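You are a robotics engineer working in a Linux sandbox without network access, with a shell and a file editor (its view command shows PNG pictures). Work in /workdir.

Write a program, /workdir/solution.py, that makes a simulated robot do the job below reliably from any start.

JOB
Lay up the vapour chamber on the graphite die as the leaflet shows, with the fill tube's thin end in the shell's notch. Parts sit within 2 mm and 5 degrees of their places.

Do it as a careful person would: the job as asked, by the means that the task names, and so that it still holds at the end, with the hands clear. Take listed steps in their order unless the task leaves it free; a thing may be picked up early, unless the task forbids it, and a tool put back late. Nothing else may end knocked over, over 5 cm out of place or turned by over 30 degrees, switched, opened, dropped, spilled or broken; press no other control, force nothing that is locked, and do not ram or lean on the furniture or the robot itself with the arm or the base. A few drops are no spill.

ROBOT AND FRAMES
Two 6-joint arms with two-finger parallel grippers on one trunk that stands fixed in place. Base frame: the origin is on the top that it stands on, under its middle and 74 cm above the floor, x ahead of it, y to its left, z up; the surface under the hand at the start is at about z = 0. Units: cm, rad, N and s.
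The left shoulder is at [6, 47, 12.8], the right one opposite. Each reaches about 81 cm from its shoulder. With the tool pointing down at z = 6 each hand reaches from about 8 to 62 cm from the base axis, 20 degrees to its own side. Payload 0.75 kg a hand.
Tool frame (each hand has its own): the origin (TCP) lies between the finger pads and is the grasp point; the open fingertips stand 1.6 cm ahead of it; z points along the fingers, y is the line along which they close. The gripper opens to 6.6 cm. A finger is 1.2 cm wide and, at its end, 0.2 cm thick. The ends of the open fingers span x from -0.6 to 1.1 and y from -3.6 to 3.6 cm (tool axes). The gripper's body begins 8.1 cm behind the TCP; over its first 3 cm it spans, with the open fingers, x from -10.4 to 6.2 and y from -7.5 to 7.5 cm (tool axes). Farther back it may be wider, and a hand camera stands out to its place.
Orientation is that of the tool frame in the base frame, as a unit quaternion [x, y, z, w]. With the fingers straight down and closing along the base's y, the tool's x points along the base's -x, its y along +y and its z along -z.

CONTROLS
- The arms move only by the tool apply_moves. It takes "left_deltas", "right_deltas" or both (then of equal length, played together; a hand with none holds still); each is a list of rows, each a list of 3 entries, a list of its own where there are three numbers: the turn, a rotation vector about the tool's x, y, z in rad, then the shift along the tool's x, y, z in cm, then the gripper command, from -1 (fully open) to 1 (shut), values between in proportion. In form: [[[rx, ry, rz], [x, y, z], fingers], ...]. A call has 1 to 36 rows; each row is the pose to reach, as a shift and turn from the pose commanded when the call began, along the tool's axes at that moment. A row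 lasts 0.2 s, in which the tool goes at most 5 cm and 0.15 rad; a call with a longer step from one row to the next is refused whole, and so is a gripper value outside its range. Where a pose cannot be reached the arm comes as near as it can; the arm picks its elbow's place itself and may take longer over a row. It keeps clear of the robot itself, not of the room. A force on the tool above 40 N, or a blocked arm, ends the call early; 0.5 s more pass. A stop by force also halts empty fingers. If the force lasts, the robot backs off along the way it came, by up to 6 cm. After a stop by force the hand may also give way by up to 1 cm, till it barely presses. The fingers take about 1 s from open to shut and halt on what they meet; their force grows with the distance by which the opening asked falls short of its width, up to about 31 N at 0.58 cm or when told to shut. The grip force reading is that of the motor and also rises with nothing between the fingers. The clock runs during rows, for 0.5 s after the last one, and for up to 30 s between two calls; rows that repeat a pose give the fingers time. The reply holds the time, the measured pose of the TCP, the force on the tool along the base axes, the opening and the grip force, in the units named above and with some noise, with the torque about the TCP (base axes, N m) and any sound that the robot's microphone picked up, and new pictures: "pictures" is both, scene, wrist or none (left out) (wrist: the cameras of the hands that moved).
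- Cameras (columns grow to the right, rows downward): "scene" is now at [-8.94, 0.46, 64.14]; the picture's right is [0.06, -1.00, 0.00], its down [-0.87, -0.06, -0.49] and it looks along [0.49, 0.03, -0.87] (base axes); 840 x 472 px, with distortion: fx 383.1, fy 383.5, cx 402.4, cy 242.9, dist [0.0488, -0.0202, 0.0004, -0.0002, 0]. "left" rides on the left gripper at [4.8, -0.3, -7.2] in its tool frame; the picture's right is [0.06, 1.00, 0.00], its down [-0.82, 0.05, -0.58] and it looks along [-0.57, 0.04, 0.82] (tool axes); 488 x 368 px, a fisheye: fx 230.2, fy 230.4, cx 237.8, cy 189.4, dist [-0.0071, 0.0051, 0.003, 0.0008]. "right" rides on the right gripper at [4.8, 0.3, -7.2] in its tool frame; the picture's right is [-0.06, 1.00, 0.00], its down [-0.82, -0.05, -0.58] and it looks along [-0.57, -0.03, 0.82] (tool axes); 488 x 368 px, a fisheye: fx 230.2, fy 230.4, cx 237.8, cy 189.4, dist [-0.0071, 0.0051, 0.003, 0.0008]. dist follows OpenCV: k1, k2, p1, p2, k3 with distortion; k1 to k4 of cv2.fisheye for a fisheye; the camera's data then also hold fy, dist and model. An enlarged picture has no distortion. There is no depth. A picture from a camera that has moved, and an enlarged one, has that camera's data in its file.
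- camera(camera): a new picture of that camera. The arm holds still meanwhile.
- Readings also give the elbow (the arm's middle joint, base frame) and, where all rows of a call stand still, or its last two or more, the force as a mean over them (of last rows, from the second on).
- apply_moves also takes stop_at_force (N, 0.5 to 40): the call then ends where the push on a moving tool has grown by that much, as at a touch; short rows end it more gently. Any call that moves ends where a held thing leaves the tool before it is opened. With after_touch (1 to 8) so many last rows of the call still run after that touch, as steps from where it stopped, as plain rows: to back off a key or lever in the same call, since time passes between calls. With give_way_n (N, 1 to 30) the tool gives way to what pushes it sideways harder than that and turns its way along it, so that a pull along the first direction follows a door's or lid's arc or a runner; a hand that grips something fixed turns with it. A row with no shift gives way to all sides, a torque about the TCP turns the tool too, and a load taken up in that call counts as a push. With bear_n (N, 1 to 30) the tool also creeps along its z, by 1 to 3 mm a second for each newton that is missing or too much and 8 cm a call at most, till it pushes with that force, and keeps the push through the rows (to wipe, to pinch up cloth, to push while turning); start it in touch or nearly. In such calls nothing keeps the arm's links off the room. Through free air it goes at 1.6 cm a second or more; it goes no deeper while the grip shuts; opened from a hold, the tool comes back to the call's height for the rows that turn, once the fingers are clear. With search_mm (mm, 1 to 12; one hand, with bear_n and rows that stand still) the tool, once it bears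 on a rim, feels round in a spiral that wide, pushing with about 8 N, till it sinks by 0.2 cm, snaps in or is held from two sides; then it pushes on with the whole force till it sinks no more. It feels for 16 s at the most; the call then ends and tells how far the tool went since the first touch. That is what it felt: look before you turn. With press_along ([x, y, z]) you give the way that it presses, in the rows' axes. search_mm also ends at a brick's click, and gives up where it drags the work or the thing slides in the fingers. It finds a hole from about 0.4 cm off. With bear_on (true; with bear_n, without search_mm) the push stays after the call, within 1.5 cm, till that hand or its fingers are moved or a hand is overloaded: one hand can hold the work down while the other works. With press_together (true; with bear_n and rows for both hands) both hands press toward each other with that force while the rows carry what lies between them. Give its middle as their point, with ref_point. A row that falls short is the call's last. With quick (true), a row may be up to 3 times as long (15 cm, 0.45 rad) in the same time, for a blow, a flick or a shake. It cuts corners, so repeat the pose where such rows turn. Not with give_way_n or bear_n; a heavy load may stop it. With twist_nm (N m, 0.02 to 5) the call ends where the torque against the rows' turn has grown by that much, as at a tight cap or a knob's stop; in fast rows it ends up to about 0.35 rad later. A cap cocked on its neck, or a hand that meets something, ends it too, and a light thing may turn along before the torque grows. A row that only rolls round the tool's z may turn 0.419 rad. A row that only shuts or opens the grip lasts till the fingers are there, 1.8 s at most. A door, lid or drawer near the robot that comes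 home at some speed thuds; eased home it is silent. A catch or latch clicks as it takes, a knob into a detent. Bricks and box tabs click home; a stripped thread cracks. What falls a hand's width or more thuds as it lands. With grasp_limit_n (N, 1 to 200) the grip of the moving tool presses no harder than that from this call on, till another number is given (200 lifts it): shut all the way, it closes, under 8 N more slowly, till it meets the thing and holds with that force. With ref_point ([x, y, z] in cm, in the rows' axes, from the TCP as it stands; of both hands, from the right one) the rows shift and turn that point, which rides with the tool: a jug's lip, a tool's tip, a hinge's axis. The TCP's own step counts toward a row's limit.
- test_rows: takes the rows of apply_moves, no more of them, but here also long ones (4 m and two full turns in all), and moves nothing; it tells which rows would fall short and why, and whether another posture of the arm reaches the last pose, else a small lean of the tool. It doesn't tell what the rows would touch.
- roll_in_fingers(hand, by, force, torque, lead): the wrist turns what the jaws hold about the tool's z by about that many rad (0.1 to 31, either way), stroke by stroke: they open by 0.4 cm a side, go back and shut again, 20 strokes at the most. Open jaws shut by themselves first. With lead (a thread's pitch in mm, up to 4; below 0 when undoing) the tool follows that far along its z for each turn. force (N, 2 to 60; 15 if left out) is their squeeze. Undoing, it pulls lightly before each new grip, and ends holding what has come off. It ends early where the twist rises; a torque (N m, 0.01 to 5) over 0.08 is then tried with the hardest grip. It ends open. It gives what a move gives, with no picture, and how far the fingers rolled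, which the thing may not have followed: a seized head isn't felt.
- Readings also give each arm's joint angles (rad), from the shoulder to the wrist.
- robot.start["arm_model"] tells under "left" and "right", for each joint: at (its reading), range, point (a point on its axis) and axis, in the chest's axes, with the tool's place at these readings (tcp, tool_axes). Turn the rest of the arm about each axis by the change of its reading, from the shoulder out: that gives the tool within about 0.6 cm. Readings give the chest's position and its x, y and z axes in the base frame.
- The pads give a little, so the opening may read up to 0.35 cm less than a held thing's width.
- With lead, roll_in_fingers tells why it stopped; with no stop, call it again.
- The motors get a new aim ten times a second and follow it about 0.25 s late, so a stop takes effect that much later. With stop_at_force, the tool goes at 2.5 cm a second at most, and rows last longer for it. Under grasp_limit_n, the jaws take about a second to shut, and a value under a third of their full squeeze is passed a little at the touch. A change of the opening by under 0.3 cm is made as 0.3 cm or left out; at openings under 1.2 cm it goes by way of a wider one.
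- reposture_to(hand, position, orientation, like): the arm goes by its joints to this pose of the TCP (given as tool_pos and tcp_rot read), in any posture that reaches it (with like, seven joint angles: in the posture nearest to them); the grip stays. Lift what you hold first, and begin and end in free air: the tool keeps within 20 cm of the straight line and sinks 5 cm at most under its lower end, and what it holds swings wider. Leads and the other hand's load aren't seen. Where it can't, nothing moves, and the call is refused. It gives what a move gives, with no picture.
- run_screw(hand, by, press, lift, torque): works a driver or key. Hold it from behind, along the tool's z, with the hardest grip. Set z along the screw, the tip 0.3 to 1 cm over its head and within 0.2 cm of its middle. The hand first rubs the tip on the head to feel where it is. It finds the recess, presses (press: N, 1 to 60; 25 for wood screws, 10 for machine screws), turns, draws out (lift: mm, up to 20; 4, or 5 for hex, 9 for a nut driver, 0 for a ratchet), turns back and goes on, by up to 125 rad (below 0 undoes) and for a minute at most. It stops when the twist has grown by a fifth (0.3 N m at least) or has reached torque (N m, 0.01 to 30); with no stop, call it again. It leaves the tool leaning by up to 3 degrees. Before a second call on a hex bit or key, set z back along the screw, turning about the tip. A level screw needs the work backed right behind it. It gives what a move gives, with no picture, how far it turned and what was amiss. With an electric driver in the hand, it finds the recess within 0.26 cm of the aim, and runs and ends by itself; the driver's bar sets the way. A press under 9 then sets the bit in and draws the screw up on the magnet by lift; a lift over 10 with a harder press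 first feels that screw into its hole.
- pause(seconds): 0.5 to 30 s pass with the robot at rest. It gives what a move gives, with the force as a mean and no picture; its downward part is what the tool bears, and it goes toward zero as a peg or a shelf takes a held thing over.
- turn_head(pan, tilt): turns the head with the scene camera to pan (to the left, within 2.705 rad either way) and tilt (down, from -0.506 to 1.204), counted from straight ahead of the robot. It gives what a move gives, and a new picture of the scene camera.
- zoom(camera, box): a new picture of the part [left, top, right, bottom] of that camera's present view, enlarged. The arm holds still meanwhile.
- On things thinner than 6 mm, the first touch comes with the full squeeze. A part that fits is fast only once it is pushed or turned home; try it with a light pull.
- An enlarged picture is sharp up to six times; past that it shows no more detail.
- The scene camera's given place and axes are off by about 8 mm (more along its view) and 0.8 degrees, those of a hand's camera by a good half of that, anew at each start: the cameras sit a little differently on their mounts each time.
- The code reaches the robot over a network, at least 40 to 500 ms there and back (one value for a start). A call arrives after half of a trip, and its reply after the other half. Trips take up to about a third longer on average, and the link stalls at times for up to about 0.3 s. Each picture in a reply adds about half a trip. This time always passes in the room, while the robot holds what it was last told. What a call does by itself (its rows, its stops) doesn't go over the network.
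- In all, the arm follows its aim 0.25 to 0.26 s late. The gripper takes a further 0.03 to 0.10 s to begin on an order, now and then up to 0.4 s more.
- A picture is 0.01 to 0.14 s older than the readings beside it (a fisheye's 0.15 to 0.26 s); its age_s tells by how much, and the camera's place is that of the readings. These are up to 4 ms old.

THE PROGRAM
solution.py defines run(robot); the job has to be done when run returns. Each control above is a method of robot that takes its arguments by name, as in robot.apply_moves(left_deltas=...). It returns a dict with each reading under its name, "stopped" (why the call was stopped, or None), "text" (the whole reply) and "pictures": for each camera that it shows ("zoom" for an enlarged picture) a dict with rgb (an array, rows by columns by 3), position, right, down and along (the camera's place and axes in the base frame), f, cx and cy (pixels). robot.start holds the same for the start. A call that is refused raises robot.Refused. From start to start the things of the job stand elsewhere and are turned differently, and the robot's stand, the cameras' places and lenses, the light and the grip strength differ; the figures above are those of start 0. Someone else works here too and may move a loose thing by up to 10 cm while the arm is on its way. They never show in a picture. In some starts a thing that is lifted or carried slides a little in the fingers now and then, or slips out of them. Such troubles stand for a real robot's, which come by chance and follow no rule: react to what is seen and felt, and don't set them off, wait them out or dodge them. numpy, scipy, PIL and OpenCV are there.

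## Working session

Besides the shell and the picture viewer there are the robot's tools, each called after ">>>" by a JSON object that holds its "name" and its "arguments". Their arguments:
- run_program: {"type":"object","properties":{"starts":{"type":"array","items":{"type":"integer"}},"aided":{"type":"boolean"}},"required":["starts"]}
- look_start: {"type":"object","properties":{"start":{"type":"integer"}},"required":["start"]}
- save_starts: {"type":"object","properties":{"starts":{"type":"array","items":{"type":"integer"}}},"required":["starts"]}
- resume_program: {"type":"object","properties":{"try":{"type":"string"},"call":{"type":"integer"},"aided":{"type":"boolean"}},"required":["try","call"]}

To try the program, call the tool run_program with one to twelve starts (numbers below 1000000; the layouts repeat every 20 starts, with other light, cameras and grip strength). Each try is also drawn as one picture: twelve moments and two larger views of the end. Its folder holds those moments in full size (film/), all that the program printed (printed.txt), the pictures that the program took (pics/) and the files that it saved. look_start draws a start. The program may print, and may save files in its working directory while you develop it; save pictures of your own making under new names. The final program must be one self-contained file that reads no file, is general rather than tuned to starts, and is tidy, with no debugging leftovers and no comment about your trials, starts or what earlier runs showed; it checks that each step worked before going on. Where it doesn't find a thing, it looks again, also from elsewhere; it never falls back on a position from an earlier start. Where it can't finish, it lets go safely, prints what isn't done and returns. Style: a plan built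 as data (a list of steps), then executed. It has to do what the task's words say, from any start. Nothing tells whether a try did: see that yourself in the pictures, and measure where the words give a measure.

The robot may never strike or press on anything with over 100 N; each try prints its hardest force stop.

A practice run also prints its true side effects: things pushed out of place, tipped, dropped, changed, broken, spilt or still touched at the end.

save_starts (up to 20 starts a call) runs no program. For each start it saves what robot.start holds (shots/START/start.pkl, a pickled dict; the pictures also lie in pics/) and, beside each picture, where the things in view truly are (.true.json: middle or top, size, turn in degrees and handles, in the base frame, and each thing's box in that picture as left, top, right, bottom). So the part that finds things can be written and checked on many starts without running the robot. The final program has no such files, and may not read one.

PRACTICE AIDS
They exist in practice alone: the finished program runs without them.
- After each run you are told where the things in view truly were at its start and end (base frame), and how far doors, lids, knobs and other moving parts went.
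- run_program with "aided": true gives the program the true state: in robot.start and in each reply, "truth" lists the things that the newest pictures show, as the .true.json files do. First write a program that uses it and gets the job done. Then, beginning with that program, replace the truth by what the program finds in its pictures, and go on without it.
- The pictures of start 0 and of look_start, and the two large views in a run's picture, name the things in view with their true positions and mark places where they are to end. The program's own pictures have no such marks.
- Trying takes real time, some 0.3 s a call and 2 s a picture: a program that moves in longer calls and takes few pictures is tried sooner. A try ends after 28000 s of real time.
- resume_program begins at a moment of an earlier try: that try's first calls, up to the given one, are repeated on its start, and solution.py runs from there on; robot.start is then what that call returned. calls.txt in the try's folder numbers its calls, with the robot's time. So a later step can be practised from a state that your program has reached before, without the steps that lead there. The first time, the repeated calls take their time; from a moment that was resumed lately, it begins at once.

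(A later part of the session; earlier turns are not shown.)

```bash
cd /workdir/dev; cat p5_arm.py p6_hand.py p7_bench.py
```

```text
# ---------------------------------------------------------------- the arms

JOINTS = [0, 1, 3, 4, 5, 6]
FULL_OPENING = 6.6
TRAVEL_HEIGHT = 12.0


def tool_down(yaw):
    """The tool's axes with the fingers straight down and its x, the camera's side, toward yaw."""
    return turn(UP * yaw) @ np.diag([1.0, -1.0, -1.0])


class Arm:
    """An arm's kinematics, and a Kalman filter for where its camera truly is.

    The filter's state holds six numbers each for the errors of the base, the joints' zeros, their
    sag, their sag under a load, the camera's mount, and a local rest that fades with travel.
    """

    REST = np.array([0.15, 0.15, 0.15, 0.008, 0.008, 0.008])
    PLAY = np.array([0.03, 0.03, 0.03, 0.002, 0.002, 0.002])
    UNTRIED = np.diag(np.r_[1.2, 1.2, 0.3, 0.004, 0.004, 0.015, [0.025] * 6, [0.02] * 6,
                            [0.03] * 6, [0.3] * 3, [0.008] * 3, REST] ** 2)

    def __init__(self, start, side):
        model = start["arm_model"][side]
        chest = pose(start["chest position"], np.array(start["chest axes"]).T)
        self.zero, self.limits = np.array(model["at"])[JOINTS], np.array(model["range"])[JOINTS]
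        self.pivots = apply(chest, np.array(model["point"])[JOINTS])
        self.axes = unit(np.array(model["axis"])[JOINTS]) @ chest[:3, :3].T
        axes = Rotation.from_matrix(np.array(model["tool_axes"]).T).as_matrix()
        self.tool_at_zero = chest @ pose(model["tcp"], axes)
        self.mount = inverse(self.tool_at_zero) @ View.stated_frame(start["pictures"][side])
        self.errors, self.doubt = np.zeros(36), self.UNTRIED
        self.seen_at, self.load = self.zero, 0.0

    def chain(self, joints):
        """The tool's pose as the motors read it, and its Jacobian."""
        frame, axes, pivots = np.eye(4), [], []
        for axis, pivot, spin in zip(self.axes, self.pivots,
                                     turn(self.axes * (joints - self.zero)[:, None])):
            axes.append(frame[:3, :3] @ axis)
            pivots.append(apply(frame, pivot))
            frame = frame @ pose(pivot - spin @ pivot, spin)
        frame = frame @ self.tool_at_zero
        return frame, np.vstack([np.cross(axes, frame[:3, 3] - pivots).T, np.transpose(axes)])

    def tool(self, joints):
        return self.chain(joints)[0]

    def camera(self, joints, errors=None):
        """The camera's true pose at these joint readings."""
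        base, zeros, sag, loaded, mount, rest = (self.errors if errors is None
                                                 else errors).reshape(6, 6)
        levers = self.chain(joints)[1][2] / 40
        tool = self.tool(joints + zeros + levers * (sag + loaded * self.load))
        return nudge(nudge(np.eye(4), base) @ tool @ nudge(self.mount, mount), rest)

    def solve(self, frame, joints, forward=None):
        """The joints near these that bring forward (default: the tool) to frame, or None."""
        for _ in range(40):
            tool, jacobian = self.chain(joints)
            now = forward(joints) if forward else tool
            jacobian[:3] += np.cross(jacobian[3:].T, now[:3, 3] - tool[:3, 3]).T
            miss = gap(frame, now)
            if norm(miss * [1, 1, 1, 20, 20, 20]) < 0.002:
                return joints
            step = np.linalg.lstsq(jacobian, miss, rcond=None)[0]
            joints = joints + step / max(1, np.abs(step).max() / 0.4)
        return None

    def posture(self, frame):
        """Rough joint angles, elbow up, for a tool that points downward at frame."""
        offset = frame[:3, 3] - self.pivots[0]
        joints = np.array([np.arctan2(offset[1], offset[0]) * self.axes[0, 2], 0, 1.4, 0, 1.7, 0])
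        tool, jacobian = self.chain(joints)
        joints[5] = wrap(yaw_of(frame) - yaw_of(tool)) * np.sign(jacobian[5, 5])
        return joints

    def allows(self, joints, margin=0.05):
        return joints is not None and bool(
            ((joints > self.limits[:, 0] + margin) & (joints < self.limits[:, 1] - margin)).all())

    def sensitivity(self, joints):
        now = self.camera(joints)
        return np.array([gap(self.camera(joints, self.errors + 1e-5 * e), now)
                         for e in np.eye(36)]).T / 1e-5

    def expect(self, joints):
        """The camera's expected pose and its covariance, after the travel since the last look."""
        kept = np.r_[np.ones(30), [np.exp(-norm(joints - self.seen_at) / 0.5)] * 6]
        self.errors, self.doubt = self.errors * kept, self.doubt * np.outer(kept, kept)
        self.doubt[30:, 30:] += np.diag(self.REST ** 2 * (1 - kept[30:] ** 2) + self.PLAY ** 2)
        self.seen_at = joints
        slopes = self.sensitivity(joints)
        return self.camera(joints), slopes @ self.doubt @ slopes.T

    def learn(self, joints, frame, doubt):
        """Takes in the camera's pose and covariance, as fitted with the expectation as prior."""
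        for _ in range(3):
            slopes = self.sensitivity(joints)
            expected = slopes @ self.doubt @ slopes.T
            gain = self.doubt @ slopes.T @ np.linalg.inv(expected)
            self.errors = self.errors + gain @ gap(frame, self.camera(joints))
        self.doubt = self.doubt - gain @ (expected - doubt) @ gain.T



class Interrupted(Exception):
    """A move ended early, or a check failed; the step has to be begun anew."""


class Hand:
    """Moves one arm. Poses are those of the middle between the fingertips, in the world."""

    FRICTION = np.array([0.006, 0.010, 0.010, 0.004, 0.004, 0.007])
    LIFTING = np.array([0, 1, 1, 0, 0, 0])
    # A stroke turns every joint, and always this way, so that friction holds each back alike.
    WAY = np.array([-1, 1, 1, 1, -1, -1])
    SWAY = np.array([0.010, 0, 0, -0.019, 0, 0.022])

    def __init__(self, robot, side):
        self.robot, self.side, self.arm = robot, side, Arm(robot.start, side)
        self.lens = View(robot.start["pictures"][side], Body(side))
        self.camera, self.jaws = self.lens.camera, Body("jaws")
        self.to_tips = inverse(self.arm.mount) @ pose((0.3, 0, 1.6))
        self.held = self.hold = None
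        self.fingers, self.parked, self.calibrated = -1.0, False, False
        self.droop = np.zeros(6)
        self.read(robot.start)
        self.aim = self.joints

    def read(self, reply):
        """Takes in a reply; the tool's pose sharpens the coarsely rounded joint readings."""
        side = self.side
        joints = np.array(reply[side + "_joint angles"])[JOINTS]
        tool, jacobian = self.arm.chain(joints)
        stated = pose(reply[side + "_tool_pos"],
                      Rotation.from_quat(reply[side + "_tcp_rot"]).as_matrix())
        weights = np.array([0.06, 0.06, 0.06, 1, 1, 1])
        self.joints = joints + np.linalg.lstsq(
            np.vstack([jacobian * weights[:, None], np.eye(6)]),
            np.r_[gap(stated, tool) * weights, np.zeros(6)], rcond=None)[0]
        self.opening, self.push = reply[side + "_gripper_width"], reply[side + "_wrist_force"][2]
        self.jaws.shape = jaws_shape(self.opening)
        self.put_camera(self.arm.camera(self.joints))

    def put_camera(self, frame):
        self.camera.frame, self.jaws.frame = frame, frame @ self.to_tips
        if self.held:
            self.held.frame = self.jaws.frame @ self.hold

    def tips(self, joints):
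        return self.arm.camera(joints) @ self.to_tips

    def solve(self, frame, joints=None):
        """The joint angles that bring the fingertips to frame, or None if there are none."""
        joints = self.arm.solve(frame, self.arm.posture(frame) if joints is None else joints,
                                self.tips)
        return joints if self.arm.allows(joints) else None

    def reach(self, frame, joints=None):
        joints = self.solve(frame, joints)
        if joints is None:
            raise Interrupted(f"the {self.side} arm cannot reach there")
        return joints

    def rows(self, path):
        steps = [inverse(self.arm.tool(self.aim)) @ self.arm.tool(joints) for joints in path]
        return {self.side + "_deltas": [[turn_of(step[:3, :3]).round(7).tolist(),
                                         step[:3, 3].round(6).tolist(), self.fingers]
                                        for step in steps]}

    def play(self, aims, **options):
        """Commands these joint angles in turn, one row each, or more where the step is long."""
        self.parked, path = False, []
        for start, end in zip([self.aim] + aims, aims):
            step = gap(self.arm.tool(end), self.arm.tool(start))
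            count = int(max(norm(step[:3]) / 4.5, norm(step[3:]) / 0.135)) + 1
            path += list(np.linspace(start, end, count + 1)[1:])
        for first in range(0, len(path), 36):
            part = path[first:first + 36]
            reply = self.robot.apply_moves(**self.rows(part), **options)
            self.read(reply)
            self.aim = self.joints if reply["stopped"] else part[-1]
            if reply["stopped"]:
                raise Interrupted(reply["stopped"])

    def line(self, start, end, pace=3.0):
        """Joint angles along a straight line of the tool, at most pace cm apart."""
        a, b = self.arm.tool(start)[:3, 3], self.arm.tool(end)[:3, 3]
        spin = sum(norm(gap(self.arm.tool(start + (end - start) * (k + 1) / 4),
                            self.arm.tool(start + (end - start) * k / 4))[3:]) for k in range(4))
        count = int(max(norm(b - a) / pace, spin / 0.11)) + 1
        path = []
        for share in np.arange(1, count + 1) / count:
            joints = start + (end - start) * share
            frame = pose(a + (b - a) * share, self.arm.tool(joints)[:3, :3])
            solved = self.arm.solve(frame, joints)
            path.append(joints if solved is None else solved)
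        return path

    def order(self, joints, way):
        """The aim that brings the soft joints to these angles, when they turn this way."""
        sag = np.array([0, 0.0004, 0.0003, 0, 0, 0]) * -self.arm.chain(joints)[1][2]
        return joints - sag - self.droop * self.LIFTING + self.FRICTION * way

    def go(self, *stops, pace=3.0):
        """Moves along straight lines through these joint angles."""
        path = [self.joints]
        for joints in stops:
            path += self.line(path[-1], joints, pace)
        ways = (np.diff(path, axis=0) / 0.004).clip(-1, 1)
        self.play([self.order(joints, way) for joints, way in zip(path[1:], ways)])

    def shift(self, height, pace=0.75):
        self.go(self.reach(lifted(self.jaws.frame, height), self.joints), pace=pace)

    def wiggle(self, offset, radius=0.2):
        """Presses toward this offset while circling, which eases a part onto its pins."""
        circle = radius * Shape.spokes(UP, 8)
        self.go(*[self.reach(pose(offset + spoke) @ self.jaws.frame, self.joints)
                  for spoke in (*circle, *circle, 0)])

    def rise(self, height):
        """Lifts the fingertips straight up to this height, or as far as the arm reaches."""
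        for _ in range(2):
            missing = height - self.jaws.position[2]
            while missing > 0.5 and self.solve(lifted(self.jaws.frame, missing + 1),
                                               self.joints) is None:
                missing -= 1
            if missing > 0.5:
                self.shift(missing, pace=1.2)

    def stroke(self, frame, gain):
        """Arrives at frame from above, briskly and always alike, and learns how the joints droop."""
        joints = self.reach(frame, self.joints)
        start = self.order(self.reach(lifted(frame, 1.0), joints) + self.SWAY, -self.WAY)
        end = self.order(joints, self.WAY) - self.droop * (1 - self.LIFTING)
        self.play(self.line(self.aim, start, 2.0)
                  + [end + (start - end) * share for share in (1, 0.6, 0.25, 0)])
        self.droop = self.droop + gain * (self.joints - joints).clip(-0.015, 0.015)

    def set_fingers(self, opening):
        """Sets the opening that the next rows ask for."""
        self.fingers = float(np.clip(1 - 2 * opening / FULL_OPENING, -1, 1))

    def grip(self, opening, **options):
        """Opens or shuts the fingers, with the arm's aim eased first so that it does not creep."""
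        self.play([self.order(self.joints, 0)])
        self.set_fingers(opening)
        self.play([self.aim] * 2, **options)

    def has(self, kind):
        """Whether the fingers stand as far apart as such a part is wide."""
        return kind.width - 0.45 < self.opening < kind.width + 0.15

    def repose(self, joints):
        """Goes to these joint angles by an absolute order, so that the aim is known exactly."""
        tool = self.arm.tool(joints)
        self.read(self.robot.reposture_to(
            hand=self.side, position=tool[:3, 3].tolist(), like=np.insert(joints, 2, 0).tolist(),
            orientation=Rotation.from_matrix(tool[:3, :3]).as_quat().tolist()))
        self.aim = joints

    def park(self):
        """Takes the hand aside, in front of its shoulder and out of the scene camera's view."""
        if not self.parked:
            frame = pose(self.arm.pivots[1] + (20, 0, 14), tool_down(np.pi))
            joints = self.arm.solve(frame, self.arm.posture(frame))
            self.rise(TRAVEL_HEIGHT)
            self.go(joints)
            self.repose(joints)
            self.parked = True


# ---------------------------------------------------------------- the bench

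BOARDS = ["ribbed board", "pegged board"]
PARTS = ["shell", "sheet", "wick", "block", "weight", "ring", "ring", "ring", "tube"]
INVENTORY = ["die"] + BOARDS + PARTS
SCENE_DOUBT = spread(0.8, 1.2, 0.015, 0.01)
TILTS = np.vstack([np.zeros(3), 0.2 * Shape.spokes(UP, 4), 0.4 * Shape.spokes(UP, 8)])
LIKELY, CERTAIN = 0.08, 0.25        # evidence for a thing


class Thing(Body):
    """A thing on the bench. A fixed one has its final place; a stray one may lie anyhow."""

    def __init__(self, name, frame, stray=False):
        super().__init__(name, KINDS[name].shape, frame)
        self.kind, self.fixed, self.stray = KINDS[name], name == "die", stray

    @property
    def doubt(self):
        return spread(0.2, 0.14, 0.03, 0.02) if self.stray else spread(0.15, 0.01, 0.001, 0.015)

    def distances(self, points):
        return self.shape.distances(apply(inverse(self.frame), points))

    def underside(self):
        rim = outline(self.kind)[0]
        points = np.vstack([rim * share for share in (1, 0.6, 0.3)])
        return apply(self.frame, np.c_[points, [self.shape.corners()[:, 2].min()] * len(points)])

    def extent(self):
        return apply(self.frame, self.shape.corners())

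    def area(self, margin=0.0):
        corners = self.extent()[:, :2]
        return np.c_[corners.min(axis=0) - margin, corners.max(axis=0) + margin]


class Bench:
    """What is known of the things on the bench, and the cameras' ways of finding it out."""

    def __init__(self, robot):
        self.robot = robot
        self.hands = [Hand(robot, side) for side in ("left", "right")]
        self.things, self.close_ups, self.touched = [], [], False
        self.lost_at = {name: [] for name in INVENTORY}
        picture = robot.start["pictures"]["scene"]
        self.stated = View.stated_frame(picture)
        self.eye = Body("scene", frame=self.stated)
        self.colour, self.ground = bench_colour(View(picture, self.eye)), None

    def named(self, name):
        return [thing for thing in self.things if thing.name == name]

    def missing(self, name):
        return len(self.named(name)) < INVENTORY.count(name)

    def lose(self, thing):
        self.things.remove(thing)
        self.lost_at[thing.name] = [thing.position[:2]] + self.lost_at[thing.name][:2]

    def solids(self):
        return self.things + [hand.jaws for hand in self.hands]

    def picture(self, camera):
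        self.close_ups = []
        return View(self.robot.camera(camera=camera.name)["pictures"][camera.name], camera)

    def close_up(self, whole, points, margin=6):
        """An enlarged part of a whole picture that holds these points."""
        size = np.array([whole.width, whole.height])
        pixels = whole.pixels(points).clip(0, size)
        middle = (pixels.min(axis=0) + pixels.max(axis=0)) / 2
        half = np.maximum(middle - pixels.min(axis=0) + margin, size / 14)
        for view in self.close_ups:
            if (view.focal[0] > 0.3 * whole.focal[0] * (size / half).min()
                    and view.inside(view.pixels(points), 15).all()):
                return view
        middle = middle.clip(size / 14, size * 13 / 14)
        box = np.r_[(middle - half).clip(0), np.minimum(middle + half, size)]
        reply = self.robot.zoom(camera=whole.camera.name, box=box.round(1).tolist())
        self.close_ups.append(View(reply["pictures"]["zoom"], whole.camera))
        return self.close_ups[-1]

    def is_vacant(self, name, spot):
        """Whether a part of this name may lie here, for all that is known."""
        rivals = [thing for thing in self.things
                  if thing.name == name or (thing.name in PARTS and not thing.fixed)]
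        return (all(norm(thing.position[:2] - spot[:2]) > thing.kind.width / 2 for thing in rivals)
                and not self.ground.clutter([spot]))

    def guesses(self, view, name, height, area=BENCH_AREA, cell=0.2):
        """For each of the likeliest free places in this view, the ways the thing may lie there."""
        kind, stray = KINDS[name], self.touched and name in PARTS
        found = [(score, frame)
                 for score, frame in candidates(view, kind, height, self.colour, area, cell, 12)
                 if name not in PARTS or self.is_vacant(name, frame[:3, 3])]
        yaws = (0, np.pi) if kind.period > np.pi else (0,)
        return [[Thing(name, frame @ flat(0, 0, 0, yaw) @ inverse(pose(kind.middle)), stray)
                 for yaw in yaws] for score, frame in found[:4] if score > 0.7 * found[0][0]]

    def clearances(self, points, but):
        """How near each point comes to the bench and the things on it; below zero if it enters."""
        others = [thing.distances(points) for thing in self.things if thing is not but]
        return np.min([points[:, 2]] + others, axis=0)

    def headroom(self, thing):
        return self.clearances(thing.underside(), thing).min()

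    def surface(self, thing, ray, depth):
        """Moves a thing back along the line of sight till it lies no deeper than this in others."""
        while self.headroom(thing) < -depth:
            thing.frame = pose(-0.15 * ray) @ thing.frame

    def settle(self, view, thing):
        """Fits a guess to a picture and returns the evidence for it. A stray one may lie aslant."""
        if not thing.stray:
            fit([view], thing, self.solids(), spread(0.3, 0.01, 0.001, 0.03))
            return evidence(view, thing, self.solids())
        ray = unit(thing.position - view.camera.position)
        lowest = flat(*(thing.position - ray * thing.position[2] / ray[2]), yaw_of(thing.frame))
        doubt = spread(0.3, 0.1, 0.09, 0.07) + np.pad(0.7 * np.outer(ray, ray), (0, 3))
        fits = []
        for seed in [thing.frame] + [lowest @ pose(rotation=turn(tilt)) for tilt in TILTS]:
            thing.frame = seed
            self.surface(thing, ray, 0.1)
            fit([view], thing, [hand.jaws for hand in self.hands], doubt)
            self.surface(thing, ray, 0.3)
            fits.append((evidence(view, thing, self.solids()) - 0.05 * tilt_of(thing.frame),
                         thing.frame))
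        score, thing.frame = max(fits, key=BY_SCORE)
        # A picture tells little of a small part's distance, but it has to rest on something.
        for _ in range(8 if thing.kind.width < 2 else 0):
            thing.frame = pose(ray * self.headroom(thing).clip(-0.15, 0.15)) @ thing.frame
        return score

    def find(self, name, whole, places):
        """Looks for one more thing of this name in these places: pairs of area and height."""
        fits = []
        for area, height in places:
            view, cell = whole, np.clip(np.ptp(area, axis=1).max() / 250, 0.06, 0.2)
            if area is not BENCH_AREA:
                view = self.close_up(whole, [(x, y, height) for x, y in product(*area)])
            fits += [(self.settle(self.close_up(whole, things[0].extent()), thing), thing)
                     for things in self.guesses(view, name, height, area, cell) for thing in things]
            score, thing = max(fits, key=BY_SCORE, default=(0, None))
            if score > CERTAIN:
                break
        if score > LIKELY:
            self.things.append(thing)

    def places(self, whole, name):
        """Where the scene camera is to look for a thing: first where something has changed."""
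        kind, die, places = KINDS[name], self.named("die")[0].area(1), []
        changes = self.ground.changes(whole) if self.lost_at[name] and name in PARTS else []
        for area in sorted(changes, key=lambda a: norm(a.mean(axis=1) - self.lost_at[name][0])):
            on_die = (area[:, 0] < die[:, 1]).all() and (die[:, 0] < area[:, 1]).all()
            places += [(self.ground.raised(area, height + kind.top), height)
                       for height in ((1.5, 5.0) if on_die else (0.8,))]
        if kind.width < 2:
            places += [(board.area(), kind.rest) for board in self.named("pegged board")]
        return places + [(BENCH_AREA, kind.rest)]

    def level_scene(self, views, reaches):
        """Fits the scene camera's height and tilt together with all things' places."""
        priors = {thing: (thing.frame, spread(2, 0.005, 0.0005, 0.05)) for thing in self.things}
        priors[self.eye] = (self.stated, SCENE_DOUBT)
        refine(traces_of(views, self.things, self.things), priors, reaches)

    def confirm(self, whole, thing):
        """Fits a known thing to a close-up, and forgets it if it is no longer there."""
        before, view = thing.frame, self.close_up(whole, thing.extent())
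        if (fit([view], thing, self.things, thing.doubt) < SEEN
                or thing.stray and evidence(view, thing, self.things) < LIKELY):
            thing.frame = before
            self.lose(thing)

    def find_fixtures(self, whole):
        """Finds the die and the boards, and by them where the scene camera truly is."""
        for name in ["die"] + BOARDS:
            self.things.append(max(self.guesses(whole, name, 0)[0], key=partial(self.settle, whole)))
        self.level_scene([whole], (4, 3, 3, 2, 2))
        for thing in list(self.things):
            self.confirm(whole, thing)
        self.level_scene(self.close_ups, (4, 3, 2, 2))

    def survey(self):
        """With the scene camera: checks the known places, and looks for whatever is missing."""
        whole = self.picture(self.eye)
        for thing in [thing for thing in self.things if not thing.fixed]:
            self.confirm(whole, thing)
        if not self.touched:
            self.things = []
            self.find_fixtures(whole)
            self.ground = Ground(whole, self.colour, self.things)
        for name in BOARDS + PARTS:
            if self.missing(name) and not self.missing("die"):
                self.find(name, whole, self.places(whole, name))
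        if not self.touched:
            self.ground = Ground(whole, self.colour, self.things)

    def calibrate(self, hand):
        """Measures where the fingertips are in the hand's camera, unless that is known."""
        if not hand.calibrated:
            jaws, self.close_ups = hand.jaws, []
            tips = apply(jaws.frame, finger_points(hand.opening, [0, 1]))
            hand.calibrated = SEEN < fit([self.close_up(hand.lens, tips, 12)], jaws, [],
                                         spread(0.4, 0.4, 0.008, 0.008), (5, 3, 2, 1.5))
            if hand.calibrated:
                hand.to_tips = inverse(hand.camera.frame) @ jaws.frame
            hand.put_camera(hand.camera.frame)

    def glance(self, hand, points):
        """A picture from the hand, a close-up of the points, and its camera's expected pose."""
        whole, prior = self.picture(hand.camera), hand.arm.expect(hand.joints)
        hand.put_camera(prior[0])
        return whole, self.close_up(whole, points), prior

    def traces(self, hand, views, marks):
        hand.put_camera(hand.camera.frame)
        return traces_of(views, marks, self.solids())

    def look_at_die(self, hand, points):
        """Finds where the hand truly is by the die and what is on it; returns a close-up."""
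        whole, close, prior = self.glance(hand, points)
        camera, both, fits = hand.camera, [whole, close], []
        traces = partial(self.traces, hand, marks=[thing for thing in self.things if thing.fixed])
        if hand.held:
            self.check_hold(hand, [close])
        for views in ([whole], both):
            camera.frame = prior[0]
            search(traces(views), camera, 2 * prior[1])
            refine(traces(views), {camera: prior})
            search(traces(both), camera, spread(0.05, 0.05, 0.003, 0.003))
            final = traces(both)
            doubt = refine(final, {camera: prior})
            fits.append((agreement(final), camera.frame, doubt))
        score, frame, doubt = max(fits, key=BY_SCORE)
        hand.put_camera(frame if score > 0.8 * SEEN else prior[0])
        if score <= 0.8 * SEEN:
            raise Interrupted("the die is not where it was")
        hand.arm.learn(hand.joints, frame, doubt)
        return close

    def look_at_part(self, hand, part):
        """Finds where the hand and a loose part truly are, helped by what lies near it."""
        whole, close, prior = self.glance(hand, part.extent())
        camera, likely = hand.camera, True
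        marks = [thing for thing in self.things if thing.distances([part.position]) < 12]
        priors = {camera: prior, **{mark: (mark.frame, mark.doubt) for mark in marks if not mark.fixed}}
        search(self.traces(hand, [whole], marks), camera, 2 * prior[1])
        refine(self.traces(hand, [whole], marks), priors)
        if part.stray and norm(part.position - hand.jaws.position) > 6:
            hand.put_camera(camera.frame)
            likely = self.settle(close, part) > LIKELY / 2
            priors[part] = (part.frame, part.doubt)
        else:
            search(self.traces(hand, [close], [part]), part, part.doubt + spread(0, 0.12, 0.008, 0))
        final = self.traces(hand, [whole, close], marks)
        doubt = refine(final, priors)[:6, :6]
        seen = likely and agreement([trace for trace in final if trace.body is part]) > SEEN
        for mark in priors.keys() - ({camera, part} if seen else set()):
            mark.frame = priors[mark][0]
        hand.put_camera(camera.frame)
        if not seen:
            raise Interrupted(f"the {part.name} is not where it was")
        hand.arm.learn(hand.joints, camera.frame, doubt)
        return close

    def lies_reversed(self, view, part):
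        """Whether the picture shows the part's ends the other way round than supposed."""
        others, merit = [thing for thing in self.solids() if thing is not part], 0
        for sign, yaw in ((-1, 0), (1, np.pi)):
            for trace in matched(view, [Thing(part.name, part.frame @ flat(0, 0, 0, yaw))], others):
                telling = np.abs(np.abs(trace.points[:, 0]) - part.kind.mark_x) < 0.45
                merit += sign * (trace.support() - SEEN)[telling].sum()
        return merit > 3

    def check_hold(self, hand, views):
        """Measures how the part lies in the fingers."""
        part, axes, fits = hand.held, np.kron(np.eye(2), hand.jaws.frame[:3, :3]), []
        for slip in (1, 4, 10):
            hand.put_camera(hand.camera.frame)
            doubt = np.diag(np.square([0.1 * slip, 0.05, 0.1 * slip, 0.015, 0.03 * slip, 0.01]))
            score = fit(views, part, self.solids(), axes @ doubt @ axes.T)
            fits.append((score - 0.01 * slip, part.frame))
            if score > 1.5 * SEEN:
                break
        score, part.frame = max(fits, key=BY_SCORE)
        if score < SEEN:
            raise Interrupted(f"the {part.name} does not lie in the fingers as it should")
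        hand.hold = inverse(hand.jaws.frame) @ part.frame
```

```bash
cd /workdir/dev; cat p8_grasp.py; cat dbg.py
```

```text
# ---------------------------------------------------------------- choosing a grasp

LEANS = (0, 0.2, -0.2, 0.4, -0.4, 0.55, -0.55)
GRIPPER_BODY = np.array([(x, y, -10) for x in np.linspace(-10.7, 6.2, 5)
                         for y in np.linspace(-7.5, 7.5, 5)])


@dataclass
class Grasp:
    """A way to move a part: the hand, its fingertips in the part's frame, and both ends' turns."""
    cost: float
    hand: Hand
    tips: np.ndarray
    at_pick: np.ndarray
    at_seat: np.ndarray


def likenesses(name):
    """The turns that leave a part looking the same."""
    if name == "tube":
        return [pose(rotation=turn([0, roll, 0])) for roll in (0, 0.25, -0.25, 0.45, -0.45)]
    return [flat(0, 0, 0, yaw) for yaw in np.arange(0, 6.2, KINDS[name].period or np.pi / 8)]


def grips(part, lean):
    """Fingertip poses in a part's frame: closing across it, leaning about the closing line."""
    kind = part.kind
    across = np.pi / 2 if kind.size[1] > kind.size[0] else 0
    slides = (0, -0.12, 0.12) if part.stray and kind.period else (0,)
    return [flat(*(kind.grip + UP * 0.25 * abs(lean)), across + yaw)
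            @ pose((slide * max(kind.size), 0, 0), tool_down(0) @ turn([0, lean, 0]))
            for slide in slides for yaw in ((0, np.pi) if kind.period > np.pi else (0,))]


def openings(part):
    """How wide the fingers are before they take a part, and after they let go of it."""
    return np.minimum(FULL_OPENING, part.kind.width + np.array([1.0 if part.stray else 1.5, 1.0]))


def room(bench, part, tips, opening):
    """How near the fingers come to other things, a little above what the part lies on."""
    points = apply(lifted(tips, 0.3), finger_points(opening, np.arange(0, 5, 0.3)))
    return bench.clearances(points, part).min()


def site_cost(bench, hand, part, tips, opening):
    """How awkward it is to have the fingertips there, and to come and go from above."""
    clutter = bench.ground.clutter(apply(tips, GRIPPER_BODY))
    low = hand.solve(tips) if clutter < 0.4 else None
    high = None if low is None else hand.solve(lifted(tips, TRAVEL_HEIGHT - tips[2, 3]), low)
    if high is None or not hand.arm.allows(high, 0.25) or not hand.arm.allows(low, 0.25):
        return np.inf
    return (3 * np.arccos(-tips[2, 2].clip(-1, 1)) + 3 * max(0, 0.7 - high[2]) + 0.05 * abs(low[5])
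            + 10 * max(0, 0.3 - room(bench, part, tips, opening)) + 4 * clutter)


def release_height(step, kind, tips):
    """How far above its seat a part is let go, when the fingertips hold it there."""
    return max(0.0, step.floor - apply(tips, finger_points(kind.width, [0]))[:, 2].min())


def choose_grasp(bench, step, part, seat, failures):
    """The easiest grasp with which one hand can both take the part and set it on its seat.

    After failures the costs are scattered, so that another grasp gets its turn.
    """
    best, scatter = None, partial(np.random.default_rng(failures).uniform, 0, 0.3 * failures)
    for lean, hand in product(LEANS, bench.hands):
        if best and best.cost < 6 * abs(lean):
            break
        for tips in grips(part, lean):
            sites = part.frame, lifted(seat, release_height(step, part.kind, tips))
            ends = [min(((site_cost(bench, hand, part, frame @ same @ tips, opening) + scatter(), same)
                         for same in likenesses(part.name)), key=BY_SCORE)
                    for frame, opening in zip(sites, openings(part))]
            cost = ends[0][0] + ends[1][0] + 0.6 * norm(tips[:2, 3] - part.kind.grip[:2])
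            if cost < (best.cost if best else np.inf):
                best = Grasp(cost, hand, tips, ends[0][1], ends[1][1])
    if best is None:
        raise Interrupted(f"no hand reaches both the {part.name} and its place")
    return best


def choose_drag(bench, hand, part):
    """Where shut fingertips can press on a hemmed-in part, and the shift that frees it best."""
    kind, (rim, normals, _) = part.kind, outline(part.kind)
    top = TUBE_R if part.name == "tube" else kind.top
    face = apply(part.frame, np.c_[rim - 0.15 * normals, [top + 0.15] * len(rim)])
    around = apply(part.frame, np.c_[rim + normals, [top + 0.8] * len(rim)])

    def crowding(shift):
        path = np.vstack([face + shift * share for share in (0.25, 0.5, 0.75, 1)])
        return (-30 * bench.clearances(path, part).clip(None, 0).mean()
                - bench.clearances(around + shift, part).clip(None, 1).mean()
                + bench.ground.clutter(around + shift))

    shift = min(3 * Shape.spokes(UP, 16), key=crowding)
    spots = apply(part.frame, 0.3 * Shape.spokes(UP, 4) * (*kind.size, 0) + top * UP)
    choices = [(site_cost(bench, hand, part, tips, 0) - 0.1 * unit(spot - part.position) @ shift
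                - 10 * min(0, room(bench, part, pose(shift) @ tips, 0)), tips)
               for spot, yaw, lean in product(spots, np.arange(8) * np.pi / 4, (0, 0.3, -0.3, 0.55, -0.55))
               for tips in [pose(spot, tool_down(yaw) @ turn([0, lean, 0]))]]
    cost, tips = min(choices, key=BY_SCORE)
    if cost > 8:
        raise Interrupted(f"the {part.name} lies where the fingers cannot get at it")
    return inverse(part.frame) @ tips, shift


import pickle,time,traceback
np.set_printoptions(precision=2,suppress=True,linewidth=190)
REC=[];CLOCK=[0];NCALL=[0];LOOKS=[];SURVEYS=[]
class Tap:
    def __init__(s,r): s._r=r;s.start=r.start;s.Refused=r.Refused;REC.append(('start',{},r.start))
    def __getattr__(s,n):
        f=getattr(s._r,n)
        def g(**k):
            try: o=f(**k)
            except s.Refused as e: say('REFUSED',n,e);raise
            REC.append((n,k,o));NCALL[0]+=1
            if 'clock' in o: CLOCK[0]=o['clock']
            if o.get('stopped'): say('STOPPED',o['stopped'])
            ex=[l for l in o.get('text','').split('\n') if l.strip() and not l.startswith(('left_','right_','clock','chest','head','stopped')) and 'joints allow' not in l and 'stops so far' not in l and n not in('zoom','camera')]
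            if ex: say('TEXT',n,ex)
            return o
        return g
def say(*a): print('[%d %.0f]'%(NCALL[0],CLOCK[0]),*a,flush=True)
def md(g): return '%s mm %s deg'%((g[:3]*10).round(1),np.degrees(g[3:]).round(1))
def wrapm(cls,name,static=False):
    def deco(w):
        f=getattr(cls,name);g=lambda *a,**k:w(f,*a,**k);setattr(cls,name,staticmethod(g) if static else g)
    return deco
def snap(b): return [(t.name,t.frame.copy(),t.fixed) for t in b.things]
@wrapm(Bench,'calibrate')
def _(f,b,h):
    t=h.to_tips;c=h.calibrated;f(b,h)
    if not c: say('calib',h.side,h.calibrated,'cam from tips',inverse(h.to_tips)[:3,3],md(gap(h.to_tips,t)))
@wrapm(Bench,'survey')
def _(f,b,*a,**k):
    n0=NCALL[0];before=snap(b);r=f(b,*a,**k);SURVEYS.append(dict(call=n0,end=NCALL[0],before=before,things=snap(b),eye=b.eye.frame))
    for t in b.things: say('  thing',t.name,t.position,round(np.degrees(yaw_of(t.frame)),1),'tilt %.0f'%np.degrees(tilt_of(t.frame)),'STRAY'*bool(t.stray),'fixed'*bool(t.fixed))
    return r
@wrapm(Bench,'settle')
def _(f,b,v,t):
    s=f(b,v,t);say('   fit',t.name,t.position,'yaw %.0f tilt %.0f'%(np.degrees(yaw_of(t.frame)),np.degrees(tilt_of(t.frame))),round(s,3));return s
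def _look(f,b,h,*a,**k):
    e=h.tips(h.joints);hold=h.hold;t0=time.time();n0=NCALL[0];before=snap(b);V=None
    try:
        V=f(b,h,*a,**k);return V
    finally:
        txt=''
        if V:
            for t in b.things:
                tr=traces_of([V],[t],b.solids()) if norm(t.position-h.jaws.position)<22 else []
                for x in tr: x.match(2)
                if tr and len(tr[0].points)>25: txt+=' %s:%.2f'%(t.name[:4],agreement(tr))
        LOOKS.append(dict(call=n0,end=NCALL[0],side=h.side,before=before,things=snap(b),camera=h.camera.frame,expected=e@inverse(h.to_tips),jaws=h.jaws.frame,opening=h.opening,held=b.things.index(h.held) if h.held in b.things else None,joints=h.joints))
        say('look',h.side[0],h.jaws.position,'innov',md(gap(h.jaws.frame,e)),txt,('hold '+str(h.hold[:3,3])+' d '+md(gap(h.hold,hold))+(' MISS '+md(gap(h.held.frame,SEAT[0])) if SEAT else '')) if h.held else '','%.1fs'%(time.time()-t0))
SEAT=[]
wrapm(Bench,'look_at_die')(_look);wrapm(Bench,'look_at_part')(_look)
@wrapm(Hand,'stroke')
def _(f,h,frame,*a,**k):
    f(h,frame,*a,**k);say('   stroke',md(gap(h.jaws.frame,frame)))
@wrapm(Hand,'shift')
def _(f,h,d,*a,**k):
    j=h.jaws.frame;f(h,d,*a,**k);say('   shift %.2f'%d,md(gap(h.jaws.frame,j)),'F',REC[-1][2][h.side+'_wrist_force'])
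@wrapm(Hand,'wiggle')
def _(f,h,d,*a,**k):
    j=h.jaws.frame;f(h,d,*a,**k);say('   wiggle',d,md(gap(h.jaws.frame,j)),'F',REC[-1][2][h.side+'_wrist_force'])
@wrapm(Hand,'grip')
def _(f,h,o,**k):
    j=h.jaws.frame;f(h,o,**k);say('   grip %.1f'%o,'->',h.opening,REC[-1][2][h.side+'_gripper_force'],md(gap(h.jaws.frame,j)))
@wrapm(Job,'approach')
def _(f,j,p,h):
    g=j.grasp
    if h==TRAVEL_HEIGHT: say('PICK',p.name,g.hand.side,'cost %.2f'%g.cost,'tips',g.tips[:3,3],g.tips[:3,2],'at',p.position,'tilt %.0f'%np.degrees(tilt_of(p.frame)),'STRAY'*bool(p.stray))
    return f(j,p,h)
@wrapm(Job,'drag')
def _(f,j,p):
    say('DRAG',p.name,p.position);return f(j,p)
_cd=choose_drag
def choose_drag(b,h,p):
    t,s=_cd(b,h,p);w=p.frame@t;say('DRAG plan',w[:3,3],'z',w[:3,2],'y',w[:3,1],'shift',s,'room',room(b,p,w,0));return t,s
@wrapm(Job,'pick')
def _(f,j,p):
    say('   room %.2f'%room(j.bench,p,p.frame@j.grasp.tips,openings(p)[0]));return f(j,p)
@wrapm(Job,'lower')
def _(f,j,s,seat):
    r=f(j,s,seat);say('  lower',r);return r
@wrapm(Job,'carry')
def _(f,j,s,seat):
    SEAT[:]=[seat];say('PLACE',s.title,seat[:3,3]);return f(j,s,seat)
@wrapm(Job,'scan')
def _(f,j,*a):
    say('SCAN',*a);return f(j,*a)
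@wrapm(Job,'recover')
def _(f,j,**k):
    say('RECOVER',k)
    try: return f(j,**k)
    except Exception as e: say('recover failed',repr(e));raise
@wrapm(Job,'let_go',True)
def _(f,h):
    say('LET GO',h.held and h.held.position);return f(h)
_ev=evidence;EV=[]
def evidence(v,b,o,**k):
    e=_ev(v,b,o,**k);EV.append((e,b.frame));return e
@wrapm(Bench,'lies_reversed')
def _(f,b,v,p):
    m=[]
    for yaw in (0,np.pi):
        for t in matched(v,[Thing(p.name,p.frame@flat(0,0,0,yaw))],[x for x in b.solids() if x is not p]):
            m.append((t.support()-SEEN)[np.abs(np.abs(t.points[:,0])-p.kind.mark_x)<0.45].sum())
    say('      way round own, twin',np.array(m));return f(b,v,p)
@wrapm(Job,'is_seated')
def _(f,j,p,seat):
    r=f(j,p,seat);say('VERIFY',p.name,r,*['| %.2f %s'%(e[0],md(gap(e[1],seat))) for e in EV[-2:]]);return r
_run=run
def run(robot):
    t0=time.time()
    try: _run(Tap(robot))
    except Exception: print(traceback.format_exc())
    finally:
        say('real %.0f s'%(time.time()-t0));pickle.dump((REC,LOOKS,SURVEYS),open('rec.pkl','wb'))
FULL={'shell':'milled shell','wick':'holed wick','ring':'sintered ring','tube':'fill tube','sheet':'closing sheet','block':'pressure block','weight':'ring weight'}
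CUR=[None]
def truth(name):
    for n,k,o in REC[::-1][:30]:
        t=o.get('truth')
        t=t.get('things') if isinstance(t,dict) else t
        r=[(x['centre'],x['yaw'],x['tilt']) for x in t or [] if x['name']==FULL[name]]
        if r: return r
@wrapm(Job,'attempt')
def _(f,j,s,n):
    CUR[0]=s.part
    if n and truth(s.part): say('TRUTH',s.part,truth(s.part))
    return f(j,s,n)
_cand=candidates
def candidates(v,k,h,b,a,c,m=5):
    r=_cand(v,k,h,b,a,c,m)
    if CUR[0]: say('   cand h %.1f'%h,np.array(a).ravel().round(),*['%.2f@%s'%(s,f[:2,3].round(1)) for s,f in r[:4]])
    return r
```

```bash
cd /workdir/dev; cat p9_job.py
```

```text
# ---------------------------------------------------------------- the job

@dataclass
class Step:
    """Sets one part on its seat, given in the frame of the thing that takes it."""
    title: str
    part: str
    on: str
    seat: tuple
    entry: float            # above the seat: where the part meets its pins, posts or forks
    floor: float = -9.0     # above the seat: how low the fingertips may go


PLAN = [
    Step("shell on the die's pins", "shell", "die", (0, 0, BED_TOP), PIN_TOP - BED_TOP),
    Step("wick over the posts", "wick", "shell", (0, 0, FLOOR), POST_TOP - FLOOR,
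         floor=RIM - FLOOR + 0.25),
    *[Step(f"ring on post {number}", "ring", "shell", (x, 0, FLOOR + WICK_H),
           POST_TOP - FLOOR - WICK_H, floor=0.1) for number, x in enumerate(POSTS, 1)],
    Step("fill tube in the forks and the notch", "tube", "die", (NOTCH_X, TUBE_Y, TUBE_Z), 0.7),
    Step("closing sheet on the pins", "sheet", "die", (0, 0, BED_TOP + RIM),
         PIN_TOP - BED_TOP - RIM, floor=0.15),
    Step("pressure block on the pins", "block", "die", (0, 0, BED_TOP + RIM + SHEET_H),
         PIN_TOP - BED_TOP - RIM - SHEET_H),
    Step("ring weight on the block's peg", "weight", "block", (0, 0, BLOCK_H), PEG_TOP - BLOCK_H),
]
ATTEMPTS = 12
LOOKOUTS = list(product((12, 32), (-33, -11, 11, 33)))


class Job:
    """Carries out the steps of the plan, and begins a step anew when it goes wrong."""

    def __init__(self, robot):
        self.bench = Bench(robot)
        self.troubles = (Interrupted, robot.Refused)
        self.grasp = self.taken_from = self.drift = None
        self.fumbles = 0

    def clear_hands(self, but=None):
        for hand in self.bench.hands:
            if hand is not but:
                hand.park()

    def survey(self):
        self.clear_hands()
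        for hand in self.bench.hands:
            self.bench.calibrate(hand)
        self.bench.survey()

    def scan(self, name, x, y):
        """Looks for a part from above this spot, with the camera of a hand."""
        bench = self.bench
        choices = [(hand, pose((x, y, TRAVEL_HEIGHT), tool_down(yaw)))
                   for hand in bench.hands for yaw in np.arange(4) * np.pi / 2]
        costs = [site_cost(bench, hand, None, tips, FULL_OPENING)
                 + 20 * bench.ground.clutter(apply(tips, GRIPPER_BODY)) for hand, tips in choices]
        if min(costs) > 3:
            return
        hand, tips = choices[int(np.argmin(costs))]
        self.clear_hands(but=hand)
        hand.rise(TRAVEL_HEIGHT)
        hand.set_fingers(FULL_OPENING)
        hand.go(hand.reach(tips))
        with suppress(Interrupted):
            bench.look_at_die(hand, [(x, y, 0)])
        area = np.array([[x], [y]]) + [-11, 11]
        bench.find(name, bench.picture(hand.camera),
                   [(area, height) for height in (0.0, RACK_TOP, BED_TOP + RIM)])

    def locate(self, name, distrust):
        """A part of this name that is still to be used; a stray one comes first."""
        bench = self.bench
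        for part in bench.named(name):
            if distrust and part.stray and not part.fixed:
                bench.lose(part)
        for spot in bench.lost_at[name] + LOOKOUTS:
            if bench.missing(name):
                self.scan(name, *spot)
        found = [part for part in bench.named(name) if not part.fixed]
        if not found:
            raise Interrupted(f"the {name} is nowhere to be seen")
        return max(found, key=lambda part: part.stray)

    @staticmethod
    def steer(hand, goal, across, upright):
        """Strokes the fingertips to goal until they come to rest within this slack."""
        short = []
        for count in range(16):
            hand.stroke(goal, gain=max(0.25, 0.7 / (1 + count / 2)))
            miss = gap(goal, hand.jaws.frame)
            excess = max(np.hypot(norm(miss[:2]), 4 * miss[5]) / across, abs(miss[2]) / upright,
                         norm(miss[3:5]) / 0.03)
            if excess < 1 + max(0, count - 4) / 8:
                return
            short = short[-3:] + [-miss[2]]
            stuck = len(short) == 4 and min(short) > max(0.2, np.ptp(short))
            if stuck or (short[-1] > 0.3 and hand.push > 20):
                break
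        raise Interrupted(f"the {hand.side} hand does not come to rest where it should")

    def sight(self, hand, part):
        """Looks at a part that is about to be taken, and at which way round it lies."""
        view = self.bench.look_at_part(hand, part)
        if part.kind.period > np.pi and self.bench.lies_reversed(view, part):
            part.frame = part.frame @ flat(0, 0, 0, np.pi)
            raise Interrupted(f"the {part.name} lies the other way round")

    def approach(self, part, height):
        """Brings the open fingers to this height over the part, and looks at it."""
        hand, goal = self.grasp.hand, part.frame @ self.grasp.tips
        hand.set_fingers(openings(part)[0])
        hand.go(hand.reach(lifted(goal, height - goal[2, 3])))
        self.bench.calibrate(hand)
        self.sight(hand, part)

    def drag(self, part):
        """Draws a hemmed-in part into the open, under the shut fingertips."""
        hand = self.grasp.hand
        self.grasp.tips, shift = choose_drag(self.bench, hand, part)
        self.approach(part, TRAVEL_HEIGHT)
        self.approach(part, part.extent()[:, 2].max() + 3)
        hand.grip(0, grasp_limit_n=part.kind.squeeze)
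        goal = part.frame @ self.grasp.tips
        self.steer(hand, lifted(goal, 0.7), 0.15, 0.2)
        hand.go(*[hand.reach(pose(offset) @ goal, hand.joints)
                  for offset in (-0.4 * UP, shift - 0.4 * UP, shift + 1.5 * UP)], pace=0.4)
        part.frame = pose(shift) @ part.frame
        self.bench.lose(part)
        raise Interrupted(f"the {part.name} had to be drawn into the open first")

    def pick(self, part):
        """Takes a part. Where it lies flat on something, the fingertips feel for that first."""
        tips, hand, kind = self.grasp.tips, self.grasp.hand, part.kind
        depth = kind.top - kind.grip[2]
        self.approach(part, min(part.extent()[:, 2].max() + 3, TRAVEL_HEIGHT))
        self.steer(hand, lifted(part.frame @ tips, depth + 0.7), 0.25, 0.25)
        self.sight(hand, part)
        goal = part.frame @ tips
        if self.bench.clearances(apply(goal, finger_points(hand.opening, [0])), part).min() > 0.4:
            self.steer(hand, goal, 0.15, 0.15 if part.stray else 0.1)
        else:
            self.steer(hand, lifted(goal, depth + 0.5), 0.12, 0.2)
            hand.go(hand.reach(lifted(goal, -0.55), hand.joints), pace=0.5)
            hand.set_fingers(kind.width + 0.4)
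            hand.play([hand.aim] * 4)
        self.taken_from = part.frame
        hand.grip(0, grasp_limit_n=kind.squeeze)
        if not hand.has(kind):
            raise Interrupted(f"the fingers missed the {part.name}")
        offset = gap(inverse(hand.jaws.frame) @ part.frame, inverse(tips))
        hand.held, hand.hold = part, nudge(inverse(tips), offset * [1, 0, 1, 1, 1, 0])
        hand.arm.load = kind.mass

    def watch(self, seat):
        """Looks at the held part; returns the step from its seat to where it is."""
        hand = self.grasp.hand
        corners = hand.held.shape.corners()
        self.bench.look_at_die(hand, np.vstack([hand.held.extent(), apply(seat, corners)]))
        return gap(hand.held.frame, seat)

    def over(self, seat, height):
        """Where the fingertips are when they hold the part this high over its seat."""
        return lifted(seat, height) @ inverse(self.grasp.hand.hold)

    def carry(self, step, seat):
        """Brings the held part over its seat, by way of a place where it does not hide the die."""
        hand = self.grasp.hand
        top = max(thing.extent()[:, 2].max() for thing in self.bench.things if thing is not hand.held)
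        goal = self.over(seat, top + 2.5 - seat[2, 3])
        side = min((1.25 * k * hand.held.kind.width * goal[:3, 1] for k in SIDES),
                   key=lambda side: norm(goal[:3, 3] + side))
        back = 0.2 * max(hand.held.kind.size) * np.cross(goal[:3, 1], -UP)
        asides = [pose(offset * (1, 1, 0)) @ goal for offset in (side + back, side, -side)]
        hand.rise(goal[2, 3])
        hand.go(hand.reach(min(asides, key=lambda frame: hand.solve(frame) is None)))
        self.watch(seat)
        hand.go(*[hand.reach(self.over(seat, height), hand.joints)
                  for height in (top + 2.5 - seat[2, 3], step.entry + 1.8)])
        self.steer(hand, self.over(seat, step.entry + 1.1), 0.2, 0.25)
        self.watch(seat)
        self.drift = np.zeros(6)

    def lower(self, step, seat):
        """Lines the held part up and lowers it, looking after each move; tells if it is down."""
        hand, kind = self.grasp.hand, self.grasp.hand.held.kind
        release = release_height(step, kind, inverse(hand.hold))
        hover, stalls = max(step.entry + 0.25, release), 0

        def aside(miss):
            return np.hypot(norm(miss[:2]), miss[5] * max(kind.size) / 2 if kind.period else 0)

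        if hand.held.position[2] < seat[2, 3] + step.entry:
            hand.rise(self.over(seat, hover + 0.5)[2, 3])
        self.steer(hand, nudge(self.over(seat, hover), -self.drift), 0.07, 0.12)
        miss = self.watch(seat)
        if max(aside(miss + self.drift), 2 * norm(miss[3:5])) > 0.12:
            return False
        for count in range(12):
            threaded, left = miss[2] < step.entry - 0.28, miss[2] - release
            if left < 0.2 + 0.25 * stalls * threaded:
                return aside(miss) < (0.25 if threaded else 0.12)
            if aside(miss) > 0.3 or stalls > 3:
                return False
            before, wanted = miss, min(left + 0.05, 1.3 if threaded and not stalls else 0.9)
            if stalls or (count and aside(miss) > 0.12):
                hand.wiggle(np.r_[-miss[:2], -wanted])
            else:
                hand.shift(-wanted, pace=0.6)
            miss = self.watch(seat)
            stalls = stalls + 1 if before[2] - miss[2] < 0.3 * wanted else 0
            if count == 0 and release < step.entry:
                self.drift[:2] = 0.6 * (miss - before)[:2]
        return False

    def place(self, step, seat):
        for tries in range(9):
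            if tries % 3 == 0:
                self.carry(step, seat)
            if self.lower(step, seat):
                return
        raise Interrupted(f"the {step.part} does not go down onto its seat")

    @staticmethod
    def let_go(hand):
        width, hand.held, hand.arm.load = hand.opening, None, 0.0
        hand.grip(min(FULL_OPENING, width + 1.1))
        hand.rise(max(hand.jaws.position[2] + 2.5, PIN_TOP + 1))
        hand.grip(FULL_OPENING)

    def is_seated(self, part, seat):
        """Looks whether the part lies on its seat; if so, it counts as fixed from now on."""
        bench, hand, before = self.bench, self.grasp.hand, part.frame
        part.frame = seat
        view, fits = bench.look_at_die(hand, part.extent()), []
        for doubt in (spread(0.08, 0.002, 0.0005, 0.015), spread(0.1, 0.25, 0.04, 0.02)):
            part.frame = seat
            fit([view], part, bench.solids(), doubt)
            fits.append((evidence(view, part, bench.solids(), credit=1), gap(part.frame, seat)))
        (level, miss), (free, slant) = fits
        lift = slant[2] + norm(slant[3:5]) * max(part.kind.size) / 2
        part.fixed = bool(level > LIKELY and norm(miss[:2]) < 0.19
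                          and (lift < 0.25 or free < level + 0.08))
        part.frame = nudge(seat, miss) if part.fixed else before
        return part.fixed

    def attempt(self, step, failures):
        bench = self.bench
        if bench.missing("die"):
            raise Interrupted("the die is nowhere to be seen")
        seat = bench.named(step.on)[0].frame @ pose(step.seat)
        if not (self.grasp and self.grasp.hand.held):
            part = self.locate(step.part, distrust=failures % 4 == 3)
            bench.touched = True
            for _ in range(2 if part.stray else 1):
                self.grasp = choose_grasp(bench, step, part, seat, failures)
                part.frame = part.frame @ self.grasp.at_pick
                self.clear_hands(but=self.grasp.hand)
                self.grasp.hand.rise(TRAVEL_HEIGHT)
                self.approach(part, TRAVEL_HEIGHT)
            if norm(part.position - seat[:3, 3]) < 0.5 and self.is_seated(part, seat):
                return
            hemmed_in = room(bench, part, part.frame @ self.grasp.tips, openings(part)[0]) < 0
            if part.stray and self.fumbles >= (0 if hemmed_in else 2):
                self.fumbles = -1
                self.drag(part)
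            self.fumbles += 1
            self.pick(part)
            self.fumbles = 0
        part, seat = self.grasp.hand.held, seat @ self.grasp.at_seat
        self.place(step, seat)
        part.stray = True
        self.let_go(self.grasp.hand)
        if not self.is_seated(part, seat):
            self.bench.lose(part)
            raise Interrupted(f"the {part.name} is not on its seat")

    def put_back(self, hand):
        """Sets the held part down where it was taken."""
        part = hand.held
        try:
            hand.rise(TRAVEL_HEIGHT)
            for height in (TRAVEL_HEIGHT - self.taken_from[2, 3], 1.5):
                hand.go(hand.reach(self.over(self.taken_from, height)))
            self.steer(hand, self.over(self.taken_from, 0.15), 0.15, 0.3)
        finally:
            self.bench.lose(part)
            self.let_go(hand)

    def recover(self, keep_hold):
        """Frees the hands after a trouble and, unless one still has its part, surveys anew."""
        for hand in (hand for hand in self.bench.hands if not hand.parked):
            hand.arm.doubt, hand.droop = Arm.UNTRIED, np.zeros(6)
            hand.play([hand.aim] * 4)
            if hand.held and not hand.has(hand.held.kind):
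                self.bench.lose(hand.held)
                hand.held, hand.arm.load = None, 0.0
            if not hand.held and hand.fingers == 1:
                self.let_go(hand)
            hand.rise(TRAVEL_HEIGHT)
            hand.repose(hand.joints)
            if hand.held and not keep_hold:
                self.put_back(hand)
        if not any(hand.held for hand in self.bench.hands):
            self.survey()

    def do(self, step):
        """Tells whether the step got done."""
        for failures in range(ATTEMPTS):
            try:
                self.attempt(step, failures)
                return True
            except self.troubles as trouble:
                print(f"{step.title}: {trouble}")
            for _ in range(3):
                with suppress(*self.troubles):
                    self.recover(keep_hold=failures % 3 < 2)
                    break
        return False


def run(robot):
    job = Job(robot)
    left = list(PLAN)
    with suppress(*job.troubles):
        job.survey()
    while left and job.do(left[0]):
        left.pop(0)
    with suppress(*job.troubles):
        job.clear_hands()
    print("Not done: " + "; ".join(step.title for step in left) if left else "The lay-up is done.")
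```

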